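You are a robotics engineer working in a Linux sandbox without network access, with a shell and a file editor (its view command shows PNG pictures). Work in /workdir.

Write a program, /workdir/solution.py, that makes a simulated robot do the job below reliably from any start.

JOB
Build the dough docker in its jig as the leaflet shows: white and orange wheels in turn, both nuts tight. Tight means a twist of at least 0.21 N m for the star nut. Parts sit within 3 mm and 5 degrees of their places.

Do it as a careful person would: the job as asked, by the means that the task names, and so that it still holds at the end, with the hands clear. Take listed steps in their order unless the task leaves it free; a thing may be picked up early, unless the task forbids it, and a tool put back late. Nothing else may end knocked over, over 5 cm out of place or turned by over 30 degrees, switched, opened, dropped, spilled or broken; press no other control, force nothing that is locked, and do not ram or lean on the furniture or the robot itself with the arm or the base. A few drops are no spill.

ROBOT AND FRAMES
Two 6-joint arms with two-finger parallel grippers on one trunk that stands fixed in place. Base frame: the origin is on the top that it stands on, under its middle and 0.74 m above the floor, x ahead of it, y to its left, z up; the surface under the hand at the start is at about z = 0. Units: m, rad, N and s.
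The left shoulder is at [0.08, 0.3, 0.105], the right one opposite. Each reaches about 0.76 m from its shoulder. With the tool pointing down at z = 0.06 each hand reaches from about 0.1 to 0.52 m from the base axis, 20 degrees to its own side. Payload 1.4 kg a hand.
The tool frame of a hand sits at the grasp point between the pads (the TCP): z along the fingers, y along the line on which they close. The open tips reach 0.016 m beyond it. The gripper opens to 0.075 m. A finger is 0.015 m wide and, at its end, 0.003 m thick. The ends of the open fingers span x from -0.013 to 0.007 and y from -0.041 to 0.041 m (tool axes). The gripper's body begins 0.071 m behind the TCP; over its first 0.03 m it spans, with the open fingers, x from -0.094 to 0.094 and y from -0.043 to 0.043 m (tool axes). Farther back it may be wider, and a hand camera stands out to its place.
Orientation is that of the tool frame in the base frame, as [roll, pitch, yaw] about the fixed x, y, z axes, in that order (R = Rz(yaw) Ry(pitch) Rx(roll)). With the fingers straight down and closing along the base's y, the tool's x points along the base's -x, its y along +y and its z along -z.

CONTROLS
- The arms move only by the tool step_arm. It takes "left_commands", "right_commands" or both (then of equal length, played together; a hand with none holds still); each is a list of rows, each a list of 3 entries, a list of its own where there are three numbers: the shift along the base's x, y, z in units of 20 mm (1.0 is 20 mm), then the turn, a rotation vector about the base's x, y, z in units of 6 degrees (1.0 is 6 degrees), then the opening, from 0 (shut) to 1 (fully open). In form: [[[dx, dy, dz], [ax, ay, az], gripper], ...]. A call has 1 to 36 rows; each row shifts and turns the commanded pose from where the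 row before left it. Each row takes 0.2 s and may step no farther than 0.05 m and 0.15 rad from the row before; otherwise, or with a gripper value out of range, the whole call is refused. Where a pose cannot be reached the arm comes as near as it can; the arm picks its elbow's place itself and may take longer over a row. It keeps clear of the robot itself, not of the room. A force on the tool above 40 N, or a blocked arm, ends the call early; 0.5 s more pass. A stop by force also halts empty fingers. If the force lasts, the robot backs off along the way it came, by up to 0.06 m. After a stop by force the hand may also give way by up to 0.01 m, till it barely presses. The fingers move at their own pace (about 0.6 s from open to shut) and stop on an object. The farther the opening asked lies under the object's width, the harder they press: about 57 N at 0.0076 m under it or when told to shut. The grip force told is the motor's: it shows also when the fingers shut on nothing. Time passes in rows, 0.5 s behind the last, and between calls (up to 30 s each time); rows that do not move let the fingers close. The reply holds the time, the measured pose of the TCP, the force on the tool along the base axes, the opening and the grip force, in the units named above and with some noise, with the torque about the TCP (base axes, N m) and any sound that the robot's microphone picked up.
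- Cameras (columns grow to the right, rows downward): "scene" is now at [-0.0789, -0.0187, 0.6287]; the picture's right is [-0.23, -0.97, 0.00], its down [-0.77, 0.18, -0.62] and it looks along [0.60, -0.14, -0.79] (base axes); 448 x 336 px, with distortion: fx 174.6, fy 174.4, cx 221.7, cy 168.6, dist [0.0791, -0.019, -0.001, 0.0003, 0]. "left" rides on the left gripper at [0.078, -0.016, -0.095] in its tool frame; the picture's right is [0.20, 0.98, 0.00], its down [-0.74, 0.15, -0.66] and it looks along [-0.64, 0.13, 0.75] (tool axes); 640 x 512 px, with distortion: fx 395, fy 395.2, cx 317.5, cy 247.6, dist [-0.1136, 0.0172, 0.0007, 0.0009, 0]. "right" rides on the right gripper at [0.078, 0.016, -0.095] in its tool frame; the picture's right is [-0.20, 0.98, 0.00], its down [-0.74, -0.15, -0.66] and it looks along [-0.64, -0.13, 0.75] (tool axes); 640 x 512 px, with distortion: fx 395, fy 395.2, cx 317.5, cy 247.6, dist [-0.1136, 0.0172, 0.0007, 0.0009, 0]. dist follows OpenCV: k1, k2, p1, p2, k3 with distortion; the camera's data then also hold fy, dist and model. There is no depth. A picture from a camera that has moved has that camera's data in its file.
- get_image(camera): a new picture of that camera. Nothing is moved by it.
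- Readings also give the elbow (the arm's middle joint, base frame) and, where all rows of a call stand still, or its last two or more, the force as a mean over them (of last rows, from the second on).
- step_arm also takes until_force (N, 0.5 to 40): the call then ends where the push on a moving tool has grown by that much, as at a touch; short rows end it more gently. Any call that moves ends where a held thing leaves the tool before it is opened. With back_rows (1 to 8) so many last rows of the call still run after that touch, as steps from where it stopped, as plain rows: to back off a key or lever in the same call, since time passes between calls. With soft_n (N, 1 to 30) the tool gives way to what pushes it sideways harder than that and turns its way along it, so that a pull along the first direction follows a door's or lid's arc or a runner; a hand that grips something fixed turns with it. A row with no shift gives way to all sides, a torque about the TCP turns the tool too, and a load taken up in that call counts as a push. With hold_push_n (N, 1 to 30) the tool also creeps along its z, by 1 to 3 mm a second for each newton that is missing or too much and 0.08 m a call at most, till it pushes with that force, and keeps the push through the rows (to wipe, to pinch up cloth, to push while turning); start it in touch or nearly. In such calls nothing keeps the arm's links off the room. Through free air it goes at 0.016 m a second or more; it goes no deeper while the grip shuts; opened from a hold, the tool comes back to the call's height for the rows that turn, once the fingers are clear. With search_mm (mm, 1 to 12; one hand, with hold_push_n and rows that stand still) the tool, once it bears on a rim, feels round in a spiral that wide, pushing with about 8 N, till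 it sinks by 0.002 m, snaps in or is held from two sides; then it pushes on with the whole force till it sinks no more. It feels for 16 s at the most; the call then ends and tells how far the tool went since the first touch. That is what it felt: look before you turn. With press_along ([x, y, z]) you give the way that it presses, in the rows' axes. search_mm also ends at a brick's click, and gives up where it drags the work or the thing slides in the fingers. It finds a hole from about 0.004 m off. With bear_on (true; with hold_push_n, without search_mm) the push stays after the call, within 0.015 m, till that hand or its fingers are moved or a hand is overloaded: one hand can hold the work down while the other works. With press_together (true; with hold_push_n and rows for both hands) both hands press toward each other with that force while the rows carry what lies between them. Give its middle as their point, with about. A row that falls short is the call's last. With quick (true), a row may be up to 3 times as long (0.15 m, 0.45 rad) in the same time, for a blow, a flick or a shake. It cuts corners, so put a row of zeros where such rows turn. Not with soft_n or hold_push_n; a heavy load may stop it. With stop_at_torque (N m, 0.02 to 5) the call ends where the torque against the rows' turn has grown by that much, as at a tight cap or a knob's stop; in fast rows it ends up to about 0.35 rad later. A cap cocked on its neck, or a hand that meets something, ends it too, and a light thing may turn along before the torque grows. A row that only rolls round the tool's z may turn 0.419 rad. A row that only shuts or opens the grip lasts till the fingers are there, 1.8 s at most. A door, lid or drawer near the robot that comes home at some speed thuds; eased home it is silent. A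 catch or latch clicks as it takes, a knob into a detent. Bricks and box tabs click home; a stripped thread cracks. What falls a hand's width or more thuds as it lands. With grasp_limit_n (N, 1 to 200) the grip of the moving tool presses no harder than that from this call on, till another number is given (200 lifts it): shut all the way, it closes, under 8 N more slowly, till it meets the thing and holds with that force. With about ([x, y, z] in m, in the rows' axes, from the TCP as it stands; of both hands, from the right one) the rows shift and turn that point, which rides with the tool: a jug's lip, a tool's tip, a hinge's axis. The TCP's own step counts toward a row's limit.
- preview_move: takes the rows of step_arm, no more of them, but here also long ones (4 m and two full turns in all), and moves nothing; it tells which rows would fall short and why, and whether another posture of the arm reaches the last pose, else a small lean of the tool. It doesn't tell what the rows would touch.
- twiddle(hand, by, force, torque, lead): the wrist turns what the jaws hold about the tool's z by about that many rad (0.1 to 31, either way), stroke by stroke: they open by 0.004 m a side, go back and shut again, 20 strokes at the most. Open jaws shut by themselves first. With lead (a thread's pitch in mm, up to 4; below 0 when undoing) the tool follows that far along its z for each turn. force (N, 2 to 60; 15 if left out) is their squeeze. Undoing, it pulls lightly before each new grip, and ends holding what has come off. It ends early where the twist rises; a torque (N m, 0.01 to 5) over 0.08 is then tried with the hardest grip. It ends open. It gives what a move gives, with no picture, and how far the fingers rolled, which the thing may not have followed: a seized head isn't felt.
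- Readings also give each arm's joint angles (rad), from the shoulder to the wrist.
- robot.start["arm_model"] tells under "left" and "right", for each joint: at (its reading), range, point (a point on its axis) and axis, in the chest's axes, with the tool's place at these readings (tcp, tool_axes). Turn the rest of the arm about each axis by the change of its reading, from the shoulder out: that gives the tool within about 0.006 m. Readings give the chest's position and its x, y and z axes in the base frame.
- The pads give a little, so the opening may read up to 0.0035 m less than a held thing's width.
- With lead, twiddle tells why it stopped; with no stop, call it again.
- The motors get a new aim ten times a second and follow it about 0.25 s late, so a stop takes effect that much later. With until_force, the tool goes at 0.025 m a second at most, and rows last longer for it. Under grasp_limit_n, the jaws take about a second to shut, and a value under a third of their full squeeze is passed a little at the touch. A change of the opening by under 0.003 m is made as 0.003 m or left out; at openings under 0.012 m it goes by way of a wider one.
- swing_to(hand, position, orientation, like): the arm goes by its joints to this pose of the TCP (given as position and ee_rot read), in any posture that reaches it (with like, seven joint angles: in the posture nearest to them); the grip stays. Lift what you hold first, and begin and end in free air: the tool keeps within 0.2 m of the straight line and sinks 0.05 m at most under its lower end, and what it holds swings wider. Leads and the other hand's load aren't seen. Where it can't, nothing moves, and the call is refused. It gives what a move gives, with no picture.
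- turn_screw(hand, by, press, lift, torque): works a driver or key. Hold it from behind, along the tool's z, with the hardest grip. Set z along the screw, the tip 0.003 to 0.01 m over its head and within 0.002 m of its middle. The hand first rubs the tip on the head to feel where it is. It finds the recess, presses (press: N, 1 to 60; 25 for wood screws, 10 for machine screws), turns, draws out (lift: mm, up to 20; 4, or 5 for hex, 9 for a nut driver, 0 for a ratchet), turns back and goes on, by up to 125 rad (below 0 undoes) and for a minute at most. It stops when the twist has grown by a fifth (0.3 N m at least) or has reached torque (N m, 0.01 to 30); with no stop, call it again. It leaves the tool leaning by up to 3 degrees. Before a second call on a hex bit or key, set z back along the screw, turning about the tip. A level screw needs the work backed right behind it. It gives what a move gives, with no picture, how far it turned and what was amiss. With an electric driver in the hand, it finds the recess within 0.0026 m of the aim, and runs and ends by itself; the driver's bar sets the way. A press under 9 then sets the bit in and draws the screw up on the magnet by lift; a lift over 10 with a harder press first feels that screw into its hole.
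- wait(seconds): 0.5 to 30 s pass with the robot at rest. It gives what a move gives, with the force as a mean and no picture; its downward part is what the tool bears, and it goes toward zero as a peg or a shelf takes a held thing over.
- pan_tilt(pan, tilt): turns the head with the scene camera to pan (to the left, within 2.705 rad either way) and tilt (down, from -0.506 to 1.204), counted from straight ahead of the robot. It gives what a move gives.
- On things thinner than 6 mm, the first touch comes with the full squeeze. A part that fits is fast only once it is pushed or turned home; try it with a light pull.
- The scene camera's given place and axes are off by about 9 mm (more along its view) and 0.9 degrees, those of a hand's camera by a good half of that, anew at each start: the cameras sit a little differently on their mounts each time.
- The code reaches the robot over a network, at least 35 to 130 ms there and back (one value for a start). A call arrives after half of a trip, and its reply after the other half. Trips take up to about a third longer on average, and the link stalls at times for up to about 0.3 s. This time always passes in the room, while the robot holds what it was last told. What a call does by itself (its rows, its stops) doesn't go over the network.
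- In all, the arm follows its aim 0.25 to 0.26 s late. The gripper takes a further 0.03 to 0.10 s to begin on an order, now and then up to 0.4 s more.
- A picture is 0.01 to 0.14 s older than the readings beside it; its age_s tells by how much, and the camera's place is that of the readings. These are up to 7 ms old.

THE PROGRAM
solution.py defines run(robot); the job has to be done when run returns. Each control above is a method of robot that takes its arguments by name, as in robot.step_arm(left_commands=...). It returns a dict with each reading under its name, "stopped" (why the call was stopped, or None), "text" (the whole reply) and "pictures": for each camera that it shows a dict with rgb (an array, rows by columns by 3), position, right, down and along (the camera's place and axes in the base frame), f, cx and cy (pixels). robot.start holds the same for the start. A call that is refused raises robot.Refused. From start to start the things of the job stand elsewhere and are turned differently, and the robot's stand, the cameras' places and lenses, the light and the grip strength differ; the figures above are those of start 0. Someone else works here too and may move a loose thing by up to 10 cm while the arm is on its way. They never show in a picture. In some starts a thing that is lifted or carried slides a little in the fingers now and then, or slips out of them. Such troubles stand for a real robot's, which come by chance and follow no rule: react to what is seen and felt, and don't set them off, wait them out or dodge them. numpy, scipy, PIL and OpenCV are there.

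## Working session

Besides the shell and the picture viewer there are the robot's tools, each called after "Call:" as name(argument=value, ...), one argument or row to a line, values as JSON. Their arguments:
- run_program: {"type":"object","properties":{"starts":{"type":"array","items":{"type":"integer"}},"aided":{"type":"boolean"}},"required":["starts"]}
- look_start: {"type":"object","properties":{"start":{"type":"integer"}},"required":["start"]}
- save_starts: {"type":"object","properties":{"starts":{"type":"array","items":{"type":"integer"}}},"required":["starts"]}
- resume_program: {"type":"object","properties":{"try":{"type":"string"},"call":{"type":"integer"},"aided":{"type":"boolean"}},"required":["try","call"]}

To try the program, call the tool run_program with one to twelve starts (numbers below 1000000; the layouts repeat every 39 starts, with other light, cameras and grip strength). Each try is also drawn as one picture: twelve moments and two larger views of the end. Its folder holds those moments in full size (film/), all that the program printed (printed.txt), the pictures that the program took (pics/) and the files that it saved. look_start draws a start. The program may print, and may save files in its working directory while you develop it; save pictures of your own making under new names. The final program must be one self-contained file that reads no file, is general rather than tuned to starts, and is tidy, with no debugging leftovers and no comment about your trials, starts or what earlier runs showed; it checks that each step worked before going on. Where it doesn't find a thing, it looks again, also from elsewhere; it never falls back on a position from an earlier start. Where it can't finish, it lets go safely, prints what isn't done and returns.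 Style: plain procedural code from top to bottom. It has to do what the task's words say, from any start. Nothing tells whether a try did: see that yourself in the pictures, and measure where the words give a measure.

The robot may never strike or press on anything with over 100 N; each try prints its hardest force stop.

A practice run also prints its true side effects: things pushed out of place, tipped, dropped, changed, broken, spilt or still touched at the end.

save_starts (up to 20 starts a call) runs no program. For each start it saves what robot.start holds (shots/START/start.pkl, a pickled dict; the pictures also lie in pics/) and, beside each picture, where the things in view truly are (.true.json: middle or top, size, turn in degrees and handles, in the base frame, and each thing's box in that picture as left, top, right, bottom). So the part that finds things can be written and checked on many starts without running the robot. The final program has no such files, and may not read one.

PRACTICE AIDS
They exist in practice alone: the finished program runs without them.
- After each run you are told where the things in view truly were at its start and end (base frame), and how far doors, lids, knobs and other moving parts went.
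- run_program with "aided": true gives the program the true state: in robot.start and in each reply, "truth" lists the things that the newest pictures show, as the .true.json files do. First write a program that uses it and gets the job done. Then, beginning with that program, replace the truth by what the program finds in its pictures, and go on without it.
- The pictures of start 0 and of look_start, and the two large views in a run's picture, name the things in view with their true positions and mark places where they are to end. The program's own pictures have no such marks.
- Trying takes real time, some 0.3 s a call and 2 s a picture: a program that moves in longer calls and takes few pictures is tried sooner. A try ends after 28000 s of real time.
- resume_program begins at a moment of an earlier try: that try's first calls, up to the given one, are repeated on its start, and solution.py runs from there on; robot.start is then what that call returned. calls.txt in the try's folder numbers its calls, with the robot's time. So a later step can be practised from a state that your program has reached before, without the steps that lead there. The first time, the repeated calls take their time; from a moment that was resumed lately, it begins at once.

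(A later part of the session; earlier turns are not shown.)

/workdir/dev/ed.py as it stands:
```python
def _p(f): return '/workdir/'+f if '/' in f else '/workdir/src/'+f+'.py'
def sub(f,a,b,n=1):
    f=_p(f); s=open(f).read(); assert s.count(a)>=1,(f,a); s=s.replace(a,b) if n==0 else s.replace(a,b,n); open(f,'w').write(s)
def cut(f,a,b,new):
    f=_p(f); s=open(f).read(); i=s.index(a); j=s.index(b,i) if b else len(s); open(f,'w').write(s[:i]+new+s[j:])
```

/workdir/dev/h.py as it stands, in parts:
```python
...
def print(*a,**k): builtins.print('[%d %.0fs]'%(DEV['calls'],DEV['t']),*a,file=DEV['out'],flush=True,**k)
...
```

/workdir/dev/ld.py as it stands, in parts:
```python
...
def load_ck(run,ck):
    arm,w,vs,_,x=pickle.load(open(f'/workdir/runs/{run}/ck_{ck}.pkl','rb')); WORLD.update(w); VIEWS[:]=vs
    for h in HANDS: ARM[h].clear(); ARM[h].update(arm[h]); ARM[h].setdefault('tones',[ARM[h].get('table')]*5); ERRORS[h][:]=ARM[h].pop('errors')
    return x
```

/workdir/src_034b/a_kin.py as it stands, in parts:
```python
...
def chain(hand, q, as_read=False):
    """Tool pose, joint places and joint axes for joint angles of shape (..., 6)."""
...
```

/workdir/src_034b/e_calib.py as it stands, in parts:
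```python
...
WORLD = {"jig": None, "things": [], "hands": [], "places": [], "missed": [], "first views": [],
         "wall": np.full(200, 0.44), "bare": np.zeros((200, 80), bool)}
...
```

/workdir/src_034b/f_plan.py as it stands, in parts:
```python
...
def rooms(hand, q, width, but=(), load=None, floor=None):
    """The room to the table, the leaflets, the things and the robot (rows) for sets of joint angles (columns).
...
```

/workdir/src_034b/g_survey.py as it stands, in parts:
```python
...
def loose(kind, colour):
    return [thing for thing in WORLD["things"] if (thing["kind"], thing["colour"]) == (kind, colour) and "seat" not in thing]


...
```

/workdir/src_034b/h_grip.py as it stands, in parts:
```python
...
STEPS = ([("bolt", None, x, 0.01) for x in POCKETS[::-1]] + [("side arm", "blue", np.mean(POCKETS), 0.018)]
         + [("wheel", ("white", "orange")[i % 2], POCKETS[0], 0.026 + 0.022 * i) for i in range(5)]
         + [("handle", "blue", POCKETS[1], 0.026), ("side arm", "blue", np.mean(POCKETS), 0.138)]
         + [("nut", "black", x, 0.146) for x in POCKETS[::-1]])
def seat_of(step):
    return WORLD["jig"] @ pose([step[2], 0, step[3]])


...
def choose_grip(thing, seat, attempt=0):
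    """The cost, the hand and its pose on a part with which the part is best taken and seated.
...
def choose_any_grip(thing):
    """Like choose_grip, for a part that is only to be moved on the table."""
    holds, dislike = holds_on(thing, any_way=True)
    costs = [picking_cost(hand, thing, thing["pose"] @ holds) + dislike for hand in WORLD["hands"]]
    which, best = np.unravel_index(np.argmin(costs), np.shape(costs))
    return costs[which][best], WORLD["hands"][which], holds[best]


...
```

```bash
cd /workdir && cat src/g_survey.py
```

```text
# ---------------------------------------------------------------- finding the jig and the parts

SWEEP = ([(q1, -0.2, 0, 1.42, 0.45, 1.57) for q1 in (0.9, 0.45, 0, -0.45, -0.9, -1.35)] + [(-1.35, -0.2, 0, 1.42, 0.85, 1.57)]
         + [(q1, 0.25, -0.55, 1.42, -0.45, -1.57) for q1 in (-0.6, -0.15, 0.3, 0.75, 1.2)]
         + [(q1, -0.5, 0.15, 1.41, 0, -1.85) for q1 in (1.05, 0.35, -0.35, -0.97)])
IN_RACK = [{"kind": "bolt", "colour": None, "slot": pose([x, 0, 0.008])} for x in (-0.06, -0.015)] + [
    {"kind": "handle", "colour": "blue", "slot": pose([0.04, 0, 0.024], turn(Y, 1.2 * DEG))}]


def look(robot, hand):
    view = make_view(hand, robot.get_image(camera=hand)["pictures"][hand])
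    ARM[hand]["motors"] = view["motors"]
    return view


def in_the_way(view, but=()):
    """All that may hide something in a view."""
    held = ARM[view["hand"]]["held"]
    riding = gripper(view["width"])
    if held is not None and not any(held is thing for thing in but):
        riding.append((SHAPES[held["kind"]], held["in hand"]))
    return [(model, view["tool"] @ place) for model, place in riding] + placed_things(but)


def table_around(view, fit):
    """The share of bare table in a ring round a thing."""
    model = SHAPES[fit["kind"]]
    ring = lathe((1, 0), sides=40) * (1.15 * model["half"] + 0.006) + model["middle"] * [1, 1, 0]
    ring = ring[unhidden(view, model, fit["pose"], ring, in_the_way(view))]
    u, v = to_pixels(view, apply(fit["pose"], ring)).round().astype(int).T
    return (colour_map(view, "table") + colour_map(view, "wood"))[v, u].sum() / (len(ring) + 1)


def things_in(view, spread, kinds=KINDS):
    """Fits of the things that stand on the table in a view, apart from those known already and those far from the jig."""
    return [fit for kind, colour in kinds for fit in detect(view, kind, colour, spread, in_the_way(view))
            if table_around(view, fit) > 0.5 and (WORLD["jig"] is None or gap(fit["pose"], WORLD["jig"]) < 0.6)]


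def agreed(fits, within=0.035):
    """The best fit of each thing that was seen, the best attested first."""
    groups = []
    for fit in sorted(fits, key=lambda fit: -fit["score"] * fit["count"] ** 0.25):
        near = [group for group in groups if gap(group[0]["pose"], fit["pose"]) < within]
        near[0].append(fit) if near else groups.append([fit])
    return [group[0] for group in sorted(groups, key=lambda group: -sum(fit["score"] - 0.45 for fit in group))]


def sweep(robot, hand, shift=0.0):
    """Pictures of the table on one side, from high above."""
    views = []
    for q in SWEEP:
        follow(robot, hand, joint_line(hand, joints(hand), MIRROR[hand] * (q + shift * np.eye(6)[0])))
        views.append(look(robot, hand))
    return views


def calibrate_on_table(views):
    """A first calibration: the parts lie level on the table, and the jig is the same in all views."""
    for stage, spread in enumerate((standing(0.02, 0.05), standing(0.006, 0.02))):
        for view in views:
            place_view(view)
            view["sightings"].clear()
            for fit in things_in(view, spread):
                add_sighting(view, fit)
        jigs = [(view, fit) for view in views * stage
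                for fit in detect(view, "jig", "brown", spread, in_the_way(view, ["jig"]))
                if WORLD["jig"] is None or gap(fit["pose"], WORLD["jig"]) < 0.12]
        if jigs:
            best = agreed([fit for _, fit in jigs])[0]["pose"]
            WORLD["jig"] = levelled(best) if WORLD["jig"] is None else WORLD["jig"]
            for view, fit in jigs:
                if gap(fit["pose"], best) < 0.04:
                    add_sighting(view, fit)
        calibrate(2, 1e4)
        calibrate(4)


def area_between(places, grow):
    """A map of the table that marks the area between some places, grown by so many centimetres."""
    area = np.zeros((200, 80), np.uint8)
    cv2.fillConvexPoly(area, cv2.convexHull(np.transpose(cell_of(np.array(places))[::-1]).astype(np.int32)), 1)
    return cv2.distanceTransform(1 - area, cv2.DIST_L2, 3) <= grow


def map_table(views):
    """Maps where the table is bare but for the job's things, and at which x it ends at a leaflet.

    Colour cannot tell wooden things or the floor from the table, so only the area between the job's things is trusted.
    """
    x, y = np.meshgrid(np.arange(80) / 100 + 0.005, np.arange(200) / 100 - 0.995)
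    cells = np.c_[x.ravel(), y.ravel(), 0 * x.ravel()]
    shown, wooden = np.zeros((2, len(cells)))
    for view in views:
        pixels = to_pixels(view, cells)
        seen = in_picture(pixels)
        u, v = pixels[seen].round().astype(int).T
        free = cv2.dilate(silhouette(view, in_the_way(view)), np.ones((9, 9)))[v, u] == 0
        shown[seen] += free
        wooden[seen] += free * cv2.medianBlur(colour_map(view, "table"), 5)[v, u]
    bare = ((wooden > 0.3 * shown) | (room_at(cells, placed_things()) < 0.02)).reshape(x.shape)
    bare = cv2.erode(cv2.medianBlur(bare.astype(np.uint8), 3), np.ones((3, 3))) > 0
    blocked = cv2.morphologyEx(np.uint8(~bare), cv2.MORPH_OPEN, np.ones((9, 9))) > 0
    WORLD["wall"] = np.where(blocked & (x > 0.44), x - 0.005, 0.72).min(1).clip(max=0.72)
    WORLD["places"] = WORLD["places"] + [where[:3, 3] for _, where in placed_things() if where[2, 2] > 0.999]
    WORLD["bare"] = bare & area_between(WORLD["places"] + [BASE[hand] for hand in WORLD["hands"]], 5)


def loose(kind, colour):
    return [thing for thing in WORLD["things"] if (thing["kind"], thing["colour"]) == (kind, colour) and "seat" not in thing]


def seated(kind):
    return [thing for thing in WORLD["things"] if thing["kind"] == kind and "seat" in thing]


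def missing(kind, colour):
    """How many parts of a kind are not listed."""
    listed = sum((thing["kind"], thing["colour"]) == (kind, colour) for thing in WORLD["things"])
    return sum(step[:2] == (kind, colour) for step in STEPS) - listed


def find_turn(views, handle):
    """Turns the handle on its peg as the pictures show it."""
    poses, votes = spun(handle["pose"], np.arange(-180, 180, 4) * DEG), 0
    grip = apply(poses, box(np.arange(0.04, 0.12, 0.01), (-0.007, 0, 0.007), [0.056])).reshape(-1, 3)
    for view in views:
        pixels = to_pixels(view, grip)
        u, v = (pixels * in_picture(pixels)[:, None]).round().astype(int).T
        votes += (colour_map(view, "blue")[v, u] * in_picture(pixels)).reshape(len(poses), -1).sum(1)
    best, spread = poses[votes.argmax()], np.diag([0.004, 0.004, 0.002, 0.01, 0.01, 0.05])
    fits = [fit_near(view, "handle", "blue", best, 0.006, [0], spread, in_the_way(view, [handle])) for view in views]
    if any(fits):
        handle["pose"] = spun(best, np.median([difference(best, fit["pose"])[5] for fit in fits if fit]))
        handle.pop("handled", None)


def list_things(views):
    """Lists anew what stands on the table and in the rack. True if no part is missing."""
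    things, racks, spread = WORLD["things"], loose("rack", "wood"), standing(0.003, 0.01)
    things[:] = [thing for thing in things if "seat" in thing]
    racks = agreed([fit for view in views for fit in things_in(view, spread, [("rack", "wood")])]) + racks
    for rack in racks[:1]:
        things.append({"kind": "rack", "colour": "wood", "pose": levelled(rack["pose"])})
        for part in filter(lambda part: "seat" not in part, IN_RACK):
            part["pose"] = levelled(rack["pose"]) @ part["slot"] if "slot" in part else part["pose"]
            things.append(part)
    for handle in filter(lambda handle: "slot" in handle, loose("handle", "blue")):
        find_turn(views, handle)
    found = agreed([fit for view in views for fit in things_in(view, spread)])
    found.sort(key=lambda fit: sum(np.linalg.norm(fit["pose"][:3, 3] - place) < 0.02 for place in WORLD["missed"]))
    for kind, colour in KINDS:
        things += [{"kind": kind, "colour": colour, "pose": levelled(fit["pose"])}
                   for fit in found if fit["colour"] == colour][:missing(kind, colour)]
    return not any(missing(*step[:2]) for step in STEPS)


def postures_seeing(hand, points, nearest, farthest, margin, count=20000):
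    """Postures with room to spare from which the hand's camera sees all these points beside the fingers."""
    random, middle = np.random.default_rng(0), points.mean(0)
    azimuth, tilt, roll = random.uniform([-np.pi, 0, -0.6], [np.pi, 1.1, 0.6], (count, 3)).T
    cameras = pose(middle, turn(Z, azimuth) @ turn(X, np.pi + tilt) @ turn(Z, roll))
    rays = np.c_[random.uniform([-0.45, -0.45], [0.45, -0.05], (count, 2)), np.ones(count)]
    rays *= (random.uniform(nearest, farthest, count) / np.linalg.norm(rays, axis=1))[:, None]
    cameras = cameras @ pose(-rays)
    q = backward(hand, cameras @ inverse(mount(hand)))
    local = apply(inverse(cameras), points)
    slopes = local[..., :2] / local[..., 2:]
    q = q[(joint_margin(hand, q) > 0.1) & ((slopes > [-0.8, -0.6]) & (slopes < [0.8, 0.15])).all((1, 2))][:250]
    return q[rooms(hand, q, ARM[hand]["width"], load=load_of(hand), floor=LOW_THINGS).min(0) > margin] if len(q) else q


def sight_jig(view, radius=0.006):
    fit = fit_near(view, "jig", "brown", WORLD["jig"], radius, [0], standing(0.3 * radius, radius), in_the_way(view, ["jig"]))
    if fit:
        add_sighting(view, fit)
        calibrate(2)
    return fit


def calibrate_on_jig(robot, hand):
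    """Looks at the jig from postures as unlike as can be, from afar at first."""
    corners = apply(WORLD["jig"], box((-0.085, 0.085), (-0.036, 0.036), [0.018]))
    taken = [joints(hand)]
    for count, nearest, farthest, margin, radius in ((3, 0.23, 0.36, 0.03, 0.025), (7, 0.16, 0.3, 0.02, 0.012)):
        options = postures_seeing(hand, corners, nearest, farthest, margin)
        for _ in range(count * (len(options) > 0)):
            taken.append(options[np.linalg.norm((options[:, None] - taken) * [1, 1, 1, 1, 1, 0.5], axis=2).min(1).argmax()])
            if travel(robot, hand, taken[-1]):
                sight_jig(look(robot, hand), radius)


def look_around(robot, shift):
    """Finds all loose things anew. While one is missing, it looks from other places too. True if none is missing."""
    views = []
    for shift in (shift, shift + 0.22):
        for hand in WORLD["hands"]:
            if all([park(robot, other) for other in WORLD["hands"]]):
                set_grip(robot, hand, 0)
                views += sweep(robot, hand, shift)
        if views:
            list_things(views)
            complete = find_strays(views) and bool(loose("rack", "wood"))
            map_table(views)
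            if complete:
                return True
    return False


def survey(robot):
    """Calibrates the arms that can reach the jig and finds the things. False if it does not find the jig."""
    take_readings(robot.start)
    for hand in HANDS:
        reset_command(robot, hand)
        follow(robot, hand, joint_line(hand, joints(hand), joints(hand) - [0, 0.5, 0, 0, 0, 0]))
        set_grip(robot, hand, 0)
        follow(robot, hand, joint_line(hand, joints(hand), PARKED[hand]))
    views = []
    for shift in (0, 0.22, -0.12):
        for hand in HANDS:
            if hand in WORLD["hands"] or WORLD["jig"] is not None and gap(WORLD["jig"], pose(BASE[hand])) > 0.6:
                continue
            views += sweep(robot, hand, shift)
            WORLD["things"].clear()
            calibrate_on_table([view for view in views if view["hand"] == hand])
            list_things(views)
            if WORLD["jig"] is None:
                follow(robot, hand, joint_line(hand, joints(hand), PARKED[hand]))
                continue
            WORLD["hands"].append(hand)
            map_table(views)
            set_grip(robot, hand, 0.075)
            calibrate_on_jig(robot, hand)
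            park(robot, hand)
    if WORLD["jig"] is None:
        return False
    for view in views:
        place_view(view)
    complete = list_things(views)
    WORLD["places"].clear()
    map_table(views)
    if not complete:
        look_around(robot, -0.08)
    WORLD["first views"] = views
    return True
```

```bash
cd /workdir && cat dev/ld.py; free -m; cat /sys/fs/cgroup/memory.max /sys/fs/cgroup/memory.events 2>/dev/null; dmesg 2>/dev/null | tail -3; ls -la runs/036_start208/printed.txt; cat src/h_grip.py
```

```text
import sys,pickle,time,glob
for f in sorted(glob.glob('/workdir/src/*.py')): exec(compile(open(f).read(),f,'exec'))
np.set_printoptions(precision=2,suppress=True,linewidth=200)
def views(run):
    V=[]
    for h in HANDS: ARM[h].pop('table',None); ERRORS[h][:]=0
    for l in pickle.load(open(f'/workdir/runs/{run}/log.pkl','rb')):
        a=ARM[l['hand']]; a['slack']=l['slack']; a['width']=l['width']; v=make_view(l['hand'],l['pic']); v['log']=l; V.append(v)
    return V
def pic(run,call):
    p=pickle.load(open(f'/workdir/runs/{run}/p/%04d.pkl'%call,'rb')); h=p['hand']; a=ARM[h]; a['slack']=p['slack']; a['width']=p['width']; ERRORS[h][:]=p['errors']
    v=make_view(h,p['pic']); v['log']=p; return v
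def calls_with_pics(run,a=0,b=99999): return [n for n in sorted(int(f[-8:-4]) for f in glob.glob(f'/workdir/runs/{run}/p/*.pkl')) if a<=n<=b]
def wr(n,im): cv2.imwrite(n,np.ascontiguousarray(im[:,:,::-1]))
def grid(ims,c):
    ims=list(ims)
    while len(ims)%c: ims.append(np.zeros_like(ims[0]))
    return np.vstack([np.hstack(ims[i:i+c]) for i in range(0,len(ims),c)])
def overlay(rgb,fits,s=2):
    im=cv2.resize(rgb,None,fx=s,fy=s,interpolation=cv2.INTER_CUBIC)
    for f in fits:
        for u,n,d,c,e in zip(*f['debug']):
            p=tuple(((u+0.5)*s-0.5).round().astype(int)); cv2.circle(im,p,int(s>2),(0,255,0) if abs(d)<0.7 and c>0.4 else (255,0,0) if c>0.4 else (255,255,0),-1) if s>2 else cv2.rectangle(im,p,(p[0]+1,p[1]+1),(0,255,0) if abs(d)<0.7 and c>0.4 else (255,0,0) if c>0.4 else (255,255,0),-1)
    return im
PAL=np.array([(200,200,120),(255,255,255),(255,120,0),(0,60,255),(0,0,0),(120,50,50),(180,130,40)],np.uint8)
def plot(series,W=320,H=260,title='',xl=None,yl=None):
    """series: list of (x,y,rgb)"""
    im=np.full((H,W,3),255,np.uint8); xs=np.concatenate([np.atleast_1d(s[0]) for s in series]); ys=np.concatenate([np.atleast_1d(s[1]) for s in series])
    xl=xl or (np.nanmin(xs),np.nanmax(xs)+1e-9); yl=yl or (np.nanmin(ys),np.nanmax(ys)+1e-9)
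    P=lambda x,y:(int(35+(x-xl[0])/(xl[1]-xl[0])*(W-45)),int(H-20-(y-yl[0])/(yl[1]-yl[0])*(H-35)))
    for k,l in enumerate((xl,yl)):
        st=10**np.floor(np.log10((l[1]-l[0])/3)); st*=min((1,2,5,10),key=lambda m:abs((l[1]-l[0])/st/m-5))
        for t in np.arange(np.ceil(l[0]/st),l[1]/st+1e-9)*st:
            a,b=(P(t,yl[0]),P(t,yl[1])) if k==0 else (P(xl[0],t),P(xl[1],t)); cv2.line(im,a,b,(215,215,215)); cv2.putText(im,'%g'%round(t,6),(a[0]-8,H-5) if k==0 else (1,a[1]+4),0,0.36,(0,0,0))
    for x,y,c in series:
        for a,b in zip(np.atleast_1d(x),np.atleast_1d(y)):
            if np.isfinite(a+b): cv2.circle(im,P(a,b),2,c,-1)
    cv2.putText(im,title,(40,11),0,0.42,(0,0,0)); return im
def load_run(run,ck,keep=lambda p:True):
    arm,w,vs,_,_=pickle.load(open(f'/workdir/runs/{run}/ck_{ck}.pkl','rb')); WORLD.update(w); VIEWS[:]=vs; V=[]
    for h in HANDS: ARM[h].clear(); ARM[h].update(arm[h]); e=ARM[h].pop('errors'); ERRORS[h][:]=0; ERRORS[h][:len(e)]=e
    for p in pickle.load(open(f'/workdir/runs/{run}/log.pkl','rb')):
        if keep(p):
            a=ARM[p['hand']]; a['slack']=p['slack']; a['width']=p['width']; v=make_view(p['hand'],p['pic']); v['log']=p; V.append(v)
    return V
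def mm(t,o): return difference(t,o)*np.r_[[1000]*3,[1/DEG]*3]
def show_cal():
    sd=np.sqrt(np.diag(np.linalg.inv(WORLD['normal'])))
    for i,h in enumerate(HANDS):
        if not ERRORS[h].any(): continue
        e=ERRORS[h]; s=sd[30*i:30*i+30].reshape(5,6); print(h,'off',e[0]/DEG,s[0]/DEG,'flex',e[1]/DEG,'bl',e[2]/DEG,'mount',e[3,:3]*1000,s[3,:3]*1000,e[3,3:]/DEG,'foot',e[4,:3]*1000,e[4,3:5]/DEG)
    print('jig',WORLD['jig'][:2,3]*1000,heading(WORLD['jig'])/DEG,np.array([s.get('surprise',-1) for v in VIEWS for s in v['sightings'] if s['of jig']]).round())
def load_ck(run,ck):
    arm,w,vs,_,x=pickle.load(open(f'/workdir/runs/{run}/ck_{ck}.pkl','rb')); WORLD.update(w); VIEWS[:]=vs
    for h in HANDS: ARM[h].clear(); ARM[h].update(arm[h]); ARM[h].setdefault('tones',[ARM[h].get('table')]*5); ERRORS[h][:]=ARM[h].pop('errors')
    return x
               total        used        free      shared  buff/cache   available
Mem:            3984         412        3041          13         817        3571
Swap:              0           0           0
-rw-r--r-- 1 agent agent 0 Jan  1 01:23 runs/036_start208/printed.txt


# ---------------------------------------------------------------- choosing how to hold a part

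TIP = np.array([0.0003, 0, 0.0155])  # the middle of the fingertips' ends, which are 11 mm wide
JIG_TOP, BOLT_TOP, THREAD_START = 0.018, 0.16, 0.1352
# width: between the pads; turns: how many turned poses look alike; azimuths, tilts: of the hand, in degrees;
# spots: x and z on the part of the fingertips' lowest corner. The first tilts and spots are liked best.
GRIPS = {
    "bolt": dict(width=0.008, turns=4, azimuths=range(0, 360, 15), tilts=(16, 10, 20), spots=[(0, 0.086)]),
    "side arm": dict(width=0.0237, turns=2, azimuths=(0, 180), tilts=(24, 18, 30, 12, 36),
                     spots=[(0, 0.001), (-0.025, 0.001), (0.025, 0.001)]),
    "wheel": dict(width=0.03, turns=10, azimuths=range(0, 360, 36), tilts=(22, 28, 16, 34), spots=[(0, 0.0135)]),
    "handle": dict(width=0.0176, turns=1, azimuths=range(0, 360, 15), tilts=(30, 25, 35, 40, 45, 50),
                   spots=[(0, 0.066), (0, 0.076)]),
    "nut": dict(width=0.03, turns=6, azimuths=range(30, 360, 60), tilts=(22, 16, 28, 34), spots=[(0, 0.004)]),
}
# For long parts that lie: where along them, and how far under their axes, the fingertips go.
LYING_GRIPS = {"bolt": ((0.11, 0.095, 0.125, 0.08), 0.004), "handle": ((0.074, 0.086), 0.007)}
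# What goes where, in the leaflet's order: kind, colour, x and z in the jig's frame.
STEPS = ([("bolt", None, x, 0.01) for x in POCKETS[::-1]] + [("side arm", "blue", np.mean(POCKETS), 0.018)]
         + [("wheel", ("white", "orange")[i % 2], POCKETS[0], 0.026 + 0.022 * i) for i in range(5)]
         + [("handle", "blue", POCKETS[1], 0.026), ("side arm", "blue", np.mean(POCKETS), 0.138)]
         + [("nut", "black", x, 0.146) for x in POCKETS[::-1]])


def seat_of(step):
    return WORLD["jig"] @ pose([step[2], 0, step[3]])


def spun(t, angle):
    """A pose turned about its own z."""
    return t @ pose(rotation=turn(Z, angle))


def azimuth_of(tool):
    """The level direction, square to the closing of the jaws, that leads away from the hand's camera."""
    return np.arctan2(-tool[..., 0, 1], tool[..., 1, 1])


def holds_of(azimuths, tilts, spots, skews=(0,), **_):
    """Tool poses in the frame of a part that they hold, azimuth by azimuth, and how little each is liked."""
    a, t, s, k = np.indices((len(azimuths), len(tilts), len(spots), len(skews))).reshape(4, -1)
    tilt, skew, (x, z) = np.take(tilts, t) * DEG, np.take(skews, k) * DEG, np.take(spots, s, axis=0).T
    pad = 0.003 * np.clip(tilt / (15 * DEG), -1, 1)
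    point = np.c_[x, 0 * x, z + (0.0055 - np.abs(pad)) * np.abs(np.sin(tilt))]
    holds = spun(np.eye(4), np.take(azimuths, a) * DEG) @ aimed(point, skew, tilt, TIP + np.outer(pad, X))
    return holds, 0.2 * t + 0.5 * (s > 0) + np.abs(skew) / (10 * DEG)


def lying_axes(thing):
    """In the frame of a long part that lies: the directions along it, across it and up."""
    across = np.cross(thing["pose"][2, :3], Z)
    across /= np.linalg.norm(across)
    return np.c_[Z, across, np.cross(Z, across)]


def holds_on(thing, any_way=False):
    """The holds with which a part can be set upright, or those that will do to move it on the table."""
    kind, grip = thing["kind"], dict(GRIPS[thing["kind"]])
    if kind in LONG and fallen(thing):
        places, depth = LYING_GRIPS[kind]
        holds, _ = holds_of((0, 180), range(-42, 43, 7), [(0, -depth)])
        holds = (pose(np.outer(places, Z), lying_axes(thing))[:, None] @ holds).reshape(-1, 4, 4)
        rights = holds[:, 2, 2] < -0.3
        along = np.repeat(places, len(holds) // len(places))
        dislike = np.where(rights, 4 + 6 * holds[:, 2, 2] + 30 * np.abs(along - places[0]), 6 + 60 * along)
        return holds[rights | any_way], dislike[rights | any_way]
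    if any_way and kind not in LONG:
        grip.update(tilts=(10, 0, 20, -8, 28, -16, 35, -24, 42, -30, -35), skews=(0, -15, 15, -30, 30, -45, 45))
    if any_way and kind in ("wheel", "nut"):
        grip.update(skews=(0, -9, 9, -18, 18, -27, 27), spots=[(x, grip["spots"][0][1]) for x in (0, -0.005, 0.005)])
    return holds_of(**grip)


def opening(thing, hold=np.eye(4)):
    """How wide the jaws open to take a part."""
    more = {"side arm": 0.045 * abs(hold[0, 1]), "bolt": 0.008 * fallen(thing)}.get(thing["kind"], 0)
    return GRIPS[thing["kind"]]["width"] + 0.012 + more


def hover_height(thing, tool):
    """How far over its grip the hand waits before it takes a thing, and lifts the thing afterwards."""
    top = max(apply(thing["pose"], SHAPES[thing["kind"]]["skin"])[:, 2].max(), 0.022)
    return top + 0.016 - apply(tool, TIP)[..., 2]


def entry_height(kind, seat):
    """How far over its seat a part is about to meet its pocket or its bolts."""
    return (JIG_TOP if kind == "bolt" else BOLT_TOP) - seat[2, 3]


def columns(hand, tools, heights, width, but):
    """Joint margins and room to spare for tool poses (rows) that are raised by several heights (columns)."""
    q = backward(hand, raised(tools[:, None], heights))
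    margin = joint_margin(hand, q)
    room = np.full(margin.shape, -1.0)
    able = margin.min(1) > 0.04
    if able.any():
        room[able] = rooms(hand, q[able].reshape(-1, 6), width, but).min(0).reshape(able.sum(), -1)
    return margin, room


def strain(margin, room):
    """A cost that grows as the joints near their stops and as the room runs out."""
    cost = (0.12 / np.maximum(margin, 0.01)) ** 2 + (0.008 / np.maximum(room + 0.002, 1e-4)) ** 2
    return np.where((margin > 0.04) & (room > 0), cost, np.inf)


def picking_cost(hand, thing, tools):
    heights = np.outer(hover_height(thing, tools), [0, 0.5, 1])
    margin, room = columns(hand, tools, heights, opening(thing), [thing])
    return strain(margin.min(1), room.min(1))


def placing_cost(hand, thing, seat, tools):
    """The cost of tool poses that seat a part, and how far above its seat each has to let go of it."""
    kind = thing["kind"]
    top = entry_height(kind, seat) + 0.012
    heights = np.linspace(0, top, int(top / 0.005) + 2)
    margin, room = columns(hand, tools, heights[None], opening(thing), [thing])
    room = np.minimum.accumulate(room[:, ::-1], axis=1)[:, ::-1]
    may_drop = heights < {"wheel": 0.085, "side arm": 0.085, "handle": 0.012}.get(kind, 0.001)
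    cost = np.where(may_drop, strain(margin.min(1)[:, None], room) + (heights / 0.04) ** 2 + (heights / 0.066) ** 10, np.inf)
    return cost.min(1), heights[cost.argmin(1)]


def choose_grip(thing, seat, attempt=0):
    """The cost, the hand and its pose on a part with which the part is best taken and seated.

    Later attempts come to other choices among the good ones.
    """
    turns, options = GRIPS[thing["kind"]]["turns"], [(np.inf, None, None)]
    if thing["kind"] == "bolt" and fallen(thing):
        return options[0]
    holds, dislike = holds_on(thing)
    dislike = dislike + 2 * attempt * np.random.default_rng(attempt).random(len(holds))
    for hand in WORLD["hands"]:
        cost = picking_cost(hand, thing, thing["pose"] @ holds) + dislike
        if np.isfinite(cost).any():
            cost += np.tile(placing_cost(hand, thing, seat, seat @ holds)[0].reshape(turns, -1).min(0), turns)
            options.append((cost.min(), hand, holds[cost.argmin()]))
    return min(options, key=lambda option: option[0])


def choose_turn(hand, seat):
    """The seat turned as suits the way the part is held, and the height at which to let go; None if nothing suits."""
    thing = ARM[hand]["held"]
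    turns = GRIPS[thing["kind"]]["turns"]
    seats = spun(seat, np.arange(turns) * 2 * np.pi / turns)
    cost, drop = placing_cost(hand, thing, seat, seats @ inverse(thing["in hand"]))
    return (seats[cost.argmin()], drop[cost.argmin()]) if np.isfinite(cost.min()) else None


def choose_any_grip(thing):
    """Like choose_grip, for a part that is only to be moved on the table."""
    holds, dislike = holds_on(thing, any_way=True)
    costs = [picking_cost(hand, thing, thing["pose"] @ holds) + dislike for hand in WORLD["hands"]]
    which, best = np.unravel_index(np.argmin(costs), np.shape(costs))
    return costs[which][best], WORLD["hands"][which], holds[best]


def cost_beside_stack(thing):
    """The cost of taking a part when all that comes before the last of its kind stands in the jig."""
    things = WORLD["things"]
    stack = STEPS[:max(i for i, step in enumerate(STEPS) if step[0] == thing["kind"])]
    if thing["kind"] == "handle":
        return choose_grip(thing, seat_of(STEPS[len(stack)]))[0]
    if thing["kind"] != "bolt":
        WORLD["things"] = ([other for other in things if other["kind"] not in set(LONG) & {step[0] for step in stack}]
                           + [{"kind": step[0], "pose": seat_of(step)} for step in stack])
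    holds, dislike = holds_on(thing)
    cost = min((picking_cost(hand, thing, thing["pose"] @ holds) + dislike).min() for hand in WORLD["hands"])
    WORLD["things"] = things
    return cost


def free_spots(hand, thing, hold, attitude):
    """Yields poses on bare table at which a hand can set a part down in this attitude, the likelier ones first."""
    x, y = np.meshgrid(np.arange(0.1, 0.48, 0.02), np.arange(-0.6, 0.7, 0.02))
    spots, model = np.c_[x.ravel(), y.ravel(), 0 * x.ravel()], SHAPES[thing["kind"]]
    rest = pose(-attitude @ model["middle"] * [1, 1, 0] - (model["skin"] @ attitude[2]).min() * Z, attitude)
    safe = (cv2.erode(WORLD["bare"].astype(np.uint8), np.ones((5, 5))) > 0) & area_between(WORLD["places"], 3)
    ahead = spots - BASE[hand]
    for aside in np.array([0, 90, -90, 45, -45, 115, -115]) * DEG:
        poses = pose(spots, turn(Z, np.arctan2(ahead[:, 1], ahead[:, 0]) + aside - azimuth_of(rest @ hold))) @ rest
        points = apply(poses, thinned(model["skin"], 0.02))
        gaps = room_at(points, placed_things([thing]), 0.08).min(1)
        free = (gaps > 0.025) & safe[cell_of(points)].all(1) & (joint_margin(hand, backward(hand, poses @ hold)) > 0.1)
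        cost = np.abs(np.linalg.norm(ahead, axis=1) - 0.27) - 2 * gaps + 0.2 * gap(poses, thing["pose"])
        yield from poses[free][cost[free].argsort()][:36:3]


def choose_spot(hand, thing, hold):
    """A pose on the table at which a part held like this can be set down, upright if possible, and then be taken well."""
    kind, place, best = thing["kind"], thing["pose"], (np.inf, None)
    for attitude in [np.eye(3)] * (kind != "handle") + ([lying_axes(thing).T] if kind in LONG and fallen(thing) else []):
        for spot in list(free_spots(hand, thing, hold, attitude)) * (best[1] is None):
            thing["pose"] = spot
            total = picking_cost(hand, thing, (spot @ hold)[None])[0]
            total += cost_beside_stack(thing) if np.isfinite(total) else 0
            best = min(best, (total, spot), key=lambda option: option[0])
            if total < 8:
                break
        thing["pose"] = place
    return best[1]


def choose_drag(thing):
    """The hand, its pose with the shut fingertips on top of a part, and a shift that draws the part into the open."""
    model, best = SHAPES[thing["kind"]], (np.inf, None, None, None)
    azimuth, tilt = np.mgrid[0:360:15, 10:46:7].reshape(2, -1) * DEG
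    tools = aimed(apply(thing["pose"], 2 * model["middle"] * Z), azimuth, tilt, TIP + 0.0055 * X)
    for shift in lathe((0.03, 0)):
        room = room_at(apply(thing["pose"], model["skin"]) + np.outer([0, 0.2, 0.5, 1], shift)[:, None], placed_things([thing]))
        for hand in WORLD["hands"] * int(room[1:].min() > min(room[0].min(), 0.003)):
            ends = [columns(hand, pose(way) @ tools, [[0, 0.025]], 0, [thing]) for way in (0 * shift, shift)]
            cost = strain(*np.min(ends, axis=(0, 3))) + 0.1 / room[3].min()
            best = min(best, (cost.min(), hand, tools[cost.argmin()], shift), key=lambda option: option[0])
    return best
```

```bash
cd /workdir && cat > dev/t110.py <<'E'
exec(open('/workdir/dev/ld.py').read())
import resource
mb=lambda: resource.getrusage(0).ru_maxrss//1024
x=load_ck('036_start208',566); print('step',x,mb())
for t in WORLD['things']: print(t['kind'],t['colour'],t['pose'][:3,3]*1000,'seat' in t,round(t['pose'][2,2],2))
step=STEPS[x]; t0=time.time()
for thing in loose(*step[:2]): print(choose_grip(thing,seat_of(step))[:2],time.time()-t0,mb())
for thing in loose(*step[:2]): print(choose_any_grip(thing)[:2],time.time()-t0,mb())
E
python3 dev/t110.py; cat src/f_plan.py
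```

```text
# ---------------------------------------------------------------- keeping clear of things

LOW_THINGS = 0.055  # whatever else lies about near the parts is lower than this
MIRROR = {"left": np.ones(6), "right": np.array([-1, 1, 1, 1, -1, -1])}
PARKED = {hand: MIRROR[hand] * [0.6, -0.5, 0.1, 1.3, 0, 0] for hand in HANDS}
OTHER = {"left": "right", "right": "left"}
# Points on the robot: on the wrist's motors in the frame of the fourth link, all others in the tool frame.
MOTOR_SKIN = thinned(shape(lathe((31, 38), (31, 94), sides=12),
                           lathe((33, -38), (33, 38), sides=12)[:, [0, 2, 1]] - 74 * X)["skin"], 0.014)
WRIST_SKIN = thinned(shape(box((-94, 10), (-50, 50), (-100, -59)), lathe((30, -190), (30, -100), sides=12) - 44 * X)["skin"],
                     0.011)
CAMERA_SKIN = thinned(shape(box((72, 104), (0, 32), (-122, -88)),
                            np.vstack([box([-15], (-4, 4), (-132, -124)), box([80], (12, 20), (-112, -104))]))["skin"], 0.011)
FINGER_SKIN = np.vstack([thinned(FINGERS[1]["skin"], 0.009), FINGERS[1]["skin"][FINGERS[1]["skin"][:, 2] > 0]])


def aimed(point, azimuth, tilt, pad=(0, 0, 0)):
    """Tool poses that bring a point of the pads to a point, pointing down and by `tilt` toward the azimuth."""
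    return pose(point, turn(Z, azimuth) @ turn(Y, np.pi - tilt)) @ pose(-np.asarray(pad, float))


def raised(t, height):
    return pose(np.multiply.outer(height, Z)) @ t


def heading(t):
    return np.arctan2(t[..., 1, 0], t[..., 0, 0])


def placed_things(but=()):
    """Shapes and poses of the jig and of all known things that no hand holds."""
    skipped = list(but) + [arm["held"] for arm in ARM.values()]
    things = [(SHAPES[thing["kind"]], thing["pose"]) for thing in WORLD["things"]
              if not any(thing is other for other in skipped)]
    return things + [(SHAPES["jig"], WORLD["jig"])] * (WORLD["jig"] is not None and "jig" not in skipped)


def room_at(points, obstacles, far=0.04):
    """Distance of points to the nearest obstacle, up to `far`."""
    flat = points.reshape(-1, 3)
    room = np.full(len(flat), far)
    low, high = flat.min(0), flat.max(0)
    for model, where in obstacles:
        middle = apply(where, model["middle"])
        if np.linalg.norm(middle - np.clip(middle, low, high)) < np.linalg.norm(model["half"]) + far:
            local = apply(inverse(where), flat)
            outside = np.linalg.norm(np.maximum(np.abs(local - model["middle"]) - model["half"], 0), axis=1)
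            near = np.flatnonzero(outside < room)
            room[near] = np.minimum(room[near], np.maximum(distance_to(model, local[near]), outside[near] - 1e-9))
    return room.reshape(points.shape[:-1])


def rod_distance(points, a, b):
    a, along = a[..., None, :], (b - a)[..., None, :]
    share = np.clip(((points - a) * along).sum(-1) / (along * along).sum(-1), 0, 1)
    return np.linalg.norm(points - a - share[..., None] * along, axis=-1)


def cell_of(points):
    """Row and column in the maps of the table, which have cells of a centimetre."""
    return np.clip((points[..., 1] * 100 + 100).astype(int), 0, 199), np.clip((points[..., 0] * 100).astype(int), 0, 79)


def room_from_robot(hand, q, own):
    """How far points of the tool frame stay from the robot itself, as it reckons it, while the other arm is parked."""
    tools, places, _ = chain(hand, q - ERRORS[hand][0], as_read=True)
    other_tool, other, _ = chain(OTHER[hand], PARKED[OTHER[hand]], as_read=True)
    rods = [(base + [-0.01, -0.06, 0.04], base + [-0.01, 0.06, 0.04], 0.058) for base in BASE.values()]
    rods += [(places[:, 1], places[:, 2], 0.046), (0 * Z, [-0.06, 0, 0.65], 0.06), (other[0], other[2], 0.07),
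             (other[2], other[3], 0.1), (other[3], other_tool[:3, 3], 0.16)]
    points = apply(tools, own)
    return np.min([rod_distance(points, a, b).min(1) - radius for a, b, radius in rods], axis=0)


def rooms(hand, q, width, but=(), load=None, floor=None):
    """The room to the table, the leaflets, the things and the robot (rows) for sets of joint angles (columns).

    A load is given by points in the tool frame. Fingers and load stay above `floor`. Without one they may go low,
    but rather not where the table is not bare.
    """
    tools, places, _ = chain(hand, q)
    wrists = pose(places[:, 4], tools[:, :3, :3] @ TOOL_AT_ZERO.T @ turn(X, -q[:, 5]) @ turn(Z, -q[:, 4]))
    bulk = np.vstack([WRIST_SKIN, CAMERA_SKIN * [1, -1 if hand == "left" else 1, 1]])
    slim = np.vstack([(FINGER_SKIN + width / 2 * Y) * [1, side, 1] for side in (-1, 1)] + [load] * (load is not None))
    points = np.concatenate([apply(tools, slim), apply(tools, bulk), apply(wrists, MOTOR_SKIN)], axis=1)
    cells, heights, n = cell_of(points), points[..., 2], len(slim)
    from_table = heights - np.where(WORLD["bare"][cells], 0.008, LOW_THINGS)
    if floor is None:
        low = np.where(WORLD["bare"][cells], 1, np.maximum(from_table, 0.002))
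        from_table[:, :n] = np.where(heights < 0, heights, low)[:, :n]
    else:
        from_table[:, :n] = heights[:, :n] - floor
    before_leaflets = WORLD["wall"][cells[0]] + 0.25 * heights - points[..., 0] - 0.005
    doubt = np.r_[np.clip(0.1 * (0.005 - slim[:, 2]), 0, 0.004), [0.004] * len(bulk), [0.007] * len(MOTOR_SKIN)]
    from_things = room_at(points, placed_things(but)) - doubt
    return np.vstack([np.min([from_table, before_leaflets, from_things], axis=2),
                      room_from_robot(hand, q, np.vstack([slim, bulk])[::2])])


def load_of(hand):
    """Points on the thing that a hand holds, in the tool frame."""
    thing = ARM[hand]["held"]
    return None if thing is None else apply(thing["in hand"], thinned(SHAPES[thing["kind"]]["skin"], 0.006))


def route(hand, start, goal, margin=0.015):
    """Stops in joint space that lead from one posture to another; None if there are none.

    Each kind of room has to grow from what it is at the ends. The way over the things is tried first, then random ones.
    """
    def room(q):
        return rooms(hand, q, ARM[hand]["width"], load=load_of(hand), floor=LOW_THINGS - margin)

    def is_free(a, b):
        key = tuple(np.r_[a, b])
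        if key not in known:
            q = np.linspace(a, b, int(np.abs(b - a).max() / 0.025) + 2)
            ways = np.linalg.norm(forward(hand, q)[:, :3, 3] - forward(hand, [[start], [goal]])[..., :3, 3], axis=2)
            needed = (ends[..., None] - 0.002 + np.multiply.outer([0.4, 0.15, 0.12, 0.15], ways)).min(1)
            known[key] = (room(q) > np.minimum(needed, margin)).all()
        return known[key]

    known, ends, lifts = {}, room(np.array([start, goal])), (0, 0.12, 0.25, 0.45, 0.7, 1.0)
    for first, last, unfold in sorted(((a, b, c) for a in lifts for b in lifts for c in (0, 0.4, 0.8)), key=sum):
        up, down = start - first * np.eye(6)[1], goal - last * np.eye(6)[1]
        stops = np.maximum([start, up] + [(up + down) / 2 - unfold * np.eye(6)[2]] * (unfold > 0) + [down, goal], LOW + 0.03)
        if is_free(*stops[:2]) and is_free(*stops[-2:]) and all(map(is_free, stops[1:-2], stops[2:-1])):
            return stops
    random, trees = np.random.default_rng(0), ([[start]], [[goal]])
    for side in np.arange(600) % 2:
        path = trees[side][random.integers(len(trees[side]))]
        stop = path[-1] + random.normal([0, -0.4, -0.2, 0, 0, 0], 1) * 0.1 * len(path)
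        if joint_margin(hand, stop) > 0.05 and stop[1] > -1 and is_free(path[-1], stop):
            trees[side].append(path + [stop])
            for back in sorted(trees[1 - side], key=lambda back: back[-1][1])[:2]:
                if is_free(stop, back[-1]):
                    print("detour", len(path), len(back))  # DEV
                    return np.array(path + [stop] + back[::-1])[::1 - 2 * side]
    return None


def follow_route(robot, hand, goal):
    """Takes the arm along a route. If the arm falls short without having met anything, it is planned anew, once."""
    for _ in range(2):
        stops = route(hand, joints(hand), goal) if joint_margin(hand, goal) > 0 else None
        if stops is None:
            return False
        legs = [joint_line(hand, a, b) for a, b in zip(stops, stops[1:]) if np.abs(b - a).max() > 1e-6]
        reset_command(robot, hand)
        if not legs or follow(robot, hand, np.vstack(legs + [goal])) or np.abs(joints(hand) - goal).max() < 0.05:
            return True
        if ARM[hand]["stopped"]:
            break
    return False


def park(robot, hand):
    return np.abs(joints(hand) - PARKED[hand]).max() < 0.1 or follow_route(robot, hand, PARKED[hand])


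def travel(robot, hand, goal):
    """Takes the arm through free air to these joint angles, once the other one is out of the way."""
    return park(robot, OTHER[hand]) and follow_route(robot, hand, goal)bash: 18211 Killed                     python3 dev/t110.py
```

```bash
cd /workdir && (ulimit -v 2500000; OPENBLAS_NUM_THREADS=1 python3 -u dev/t110.py 2>&1 | tail -32 | cut -c1-170); grep -n "def distance_to" -A14 src/b_shapes.py
```

```text
wheel white [276.63 460.58   0.  ] False 1.0
wheel white [299.77 431.02  71.01] True 1.0
wheel white [300.24 428.88  27.99] True 1.0
wheel orange [299.45 430.31  92.24] True 1.0
wheel orange [301.04 429.8   48.07] True 1.0
side arm blue [366.12 514.73   0.  ] False 1.0
nut black [455.06 347.37   0.  ] False 1.0
nut black [424.38 517.18   0.  ] False 1.0
(inf, None) 0.23366641998291016 196
Traceback (most recent call last):
  File "/workdir/dev/t110.py", line 8, in <module>
    for thing in loose(*step[:2]): print(choose_any_grip(thing)[:2],time.time()-t0,mb())
                                         ~~~~~~~~~~~~~~~^^^^^^^
  File "/workdir/src/h_grip.py", line 158, in choose_any_grip
    costs = [picking_cost(hand, thing, thing["pose"] @ holds) + dislike for hand in WORLD["hands"]]
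             ~~~~~~~~~~~~^^^^^^^^^^^^^^^^^^^^^^^^^^^^^^^^^^^^
  File "/workdir/src/h_grip.py", line 112, in picking_cost
    margin, room = columns(hand, tools, heights, opening(thing), [thing])
                   ~~~~~~~^^^^^^^^^^^^^^^^^^^^^^^^^^^^^^^^^^^^^^^^^^^^^^^
  File "/workdir/src/h_grip.py", line 100, in columns
    room[able] = rooms(hand, q[able].reshape(-1, 6), width, but).min(0).reshape(able.sum(), -1)
                 ~~~~~^^^^^^^^^^^^^^^^^^^^^^^^^^^^^^^^^^^^^^^^^^
  File "/workdir/src/f_plan.py", line 97, in rooms
    from_things = room_at(points, placed_things(but)) - doubt
                  ~~~~~~~^^^^^^^^^^^^^^^^^^^^^^^^^^^^
  File "/workdir/src/f_plan.py", line 51, in room_at
    room[near] = np.minimum(room[near], np.maximum(distance_to(model, local[near]), outside[near] - 1e-9))
                                                   ~~~~~~~~~~~^^^^^^^^^^^^^^^^^^^^
  File "/workdir/src/b_shapes.py", line 111, in distance_to
    heights = points @ model["planes"][:, :3].T + model["planes"][:, 3]
              ~~~~~~~~~~~~~~~~~~~~~~~~~~~~~~~~~~^~~~~~~~~~~~~~~~~~~~~~~
numpy._core._exceptions._ArrayMemoryError: Unable to allocate 733. MiB for an array with shape (1656930, 58) and data type float64
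109:def distance_to(model, points):
110-    """Signed distance (a slight underestimate near corners) of points given in the shape's frame."""
111-    heights = points @ model["planes"][:, :3].T + model["planes"][:, 3]
112-    return np.maximum.reduceat(heights, model["starts"], -1).min(-1)
113-
114-
115-def hidden(model, eye, points, margin):
116-    """Which points the shape, grown by the margin, hides from the eye."""
117-    at_eye = model["planes"][:, :3] @ eye + model["planes"][:, 3] - margin
118-    at_point = points @ model["planes"][:, :3].T + model["planes"][:, 3] - margin
119-    crossing = at_eye / (at_eye - at_point + 1e-12)
120-    enter = np.where(at_eye > 0, np.where(at_point > 0, 2, crossing), 0)
121-    leave = np.where((at_eye <= 0) & (at_point > 0), crossing, 1)
122-    return (np.maximum.reduceat(enter, model["starts"], 1) < np.minimum.reduceat(leave, model["starts"], 1)).any(1)
```

```bash
cd /workdir && python3 - <<'E'
exec(open('/workdir/dev/ed.py').read())
sub('src/f_plan.py','''    """
    tools, places, _ = chain(hand, q)
    wrists''','''    """
    if len(q) > 100:
        return np.hstack([rooms(hand, q[i:i + 100], width, but, load, floor) for i in range(0, len(q), 100)])
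    tools, places, _ = chain(hand, q)
    wrists''',1)
E
(ulimit -v 2500000; OPENBLAS_NUM_THREADS=1 python3 -u dev/t110.py 2>&1 | tail -2 | cut -c1-170); ls runs | cut -d_ -f1 | uniq -c | tr '\n' ' '; echo; for d in runs/0[23]*; do if [ -f $d/log.txt ] && ! grep -q DROPPED $d/log.txt; then n=$(grep -c 'STEP' $d/log.txt); s=$(grep -E 'slipped out|thud' $d/log.txt | cut -c1-60 | head -3 | tr '\n' '|'); [ -n "$s" ] && echo "$d steps=$n $s"; fi; done; du -sh runs; df -h /workdir | tail -1
```

```text
(inf, None) 0.21587085723876953 195
(np.float64(inf), 'left') 8.837876319885254 336
      1 002       1 004       1 005       1 006       1 007       1 008       4 009       2 010       1 011       1 012       1 013       1 014       1 015       1 016       1 017       1 018       1 019       1 020       1 021       2 022      12 023       1 024       1 025      12 026       1 027      12 028      12 029       1 030       1 031       1 032       8 033      12 034      12 035      12 036       1 old7 
runs/023_start39 steps=9 [297 793s] !! heard: thud|[298 795s] !! heard: thud|
runs/023_start40 steps=13 [192 580s] !! heard: thud|
runs/023_start50 steps=15 [255 677s] !! heard: thud|[820 1904s] !! heard: thud|
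runs/028_start57 steps=7 [169 409s] The bolt has slipped out of the fingers.|
runs/028_start61 steps=14 [319 656s] !! heard: thud|
runs/029_start57 steps=7 [224 540s] The bolt has slipped out of the fingers.|
runs/029_start63 steps=14 [248 581s] The side arm has slipped out of the fingers.|
runs/034_start125 steps=13 [147 343s] The bolt has slipped out of the fingers.|
32G	runs
/dev/vda        252G   34G   48G  42% /
```

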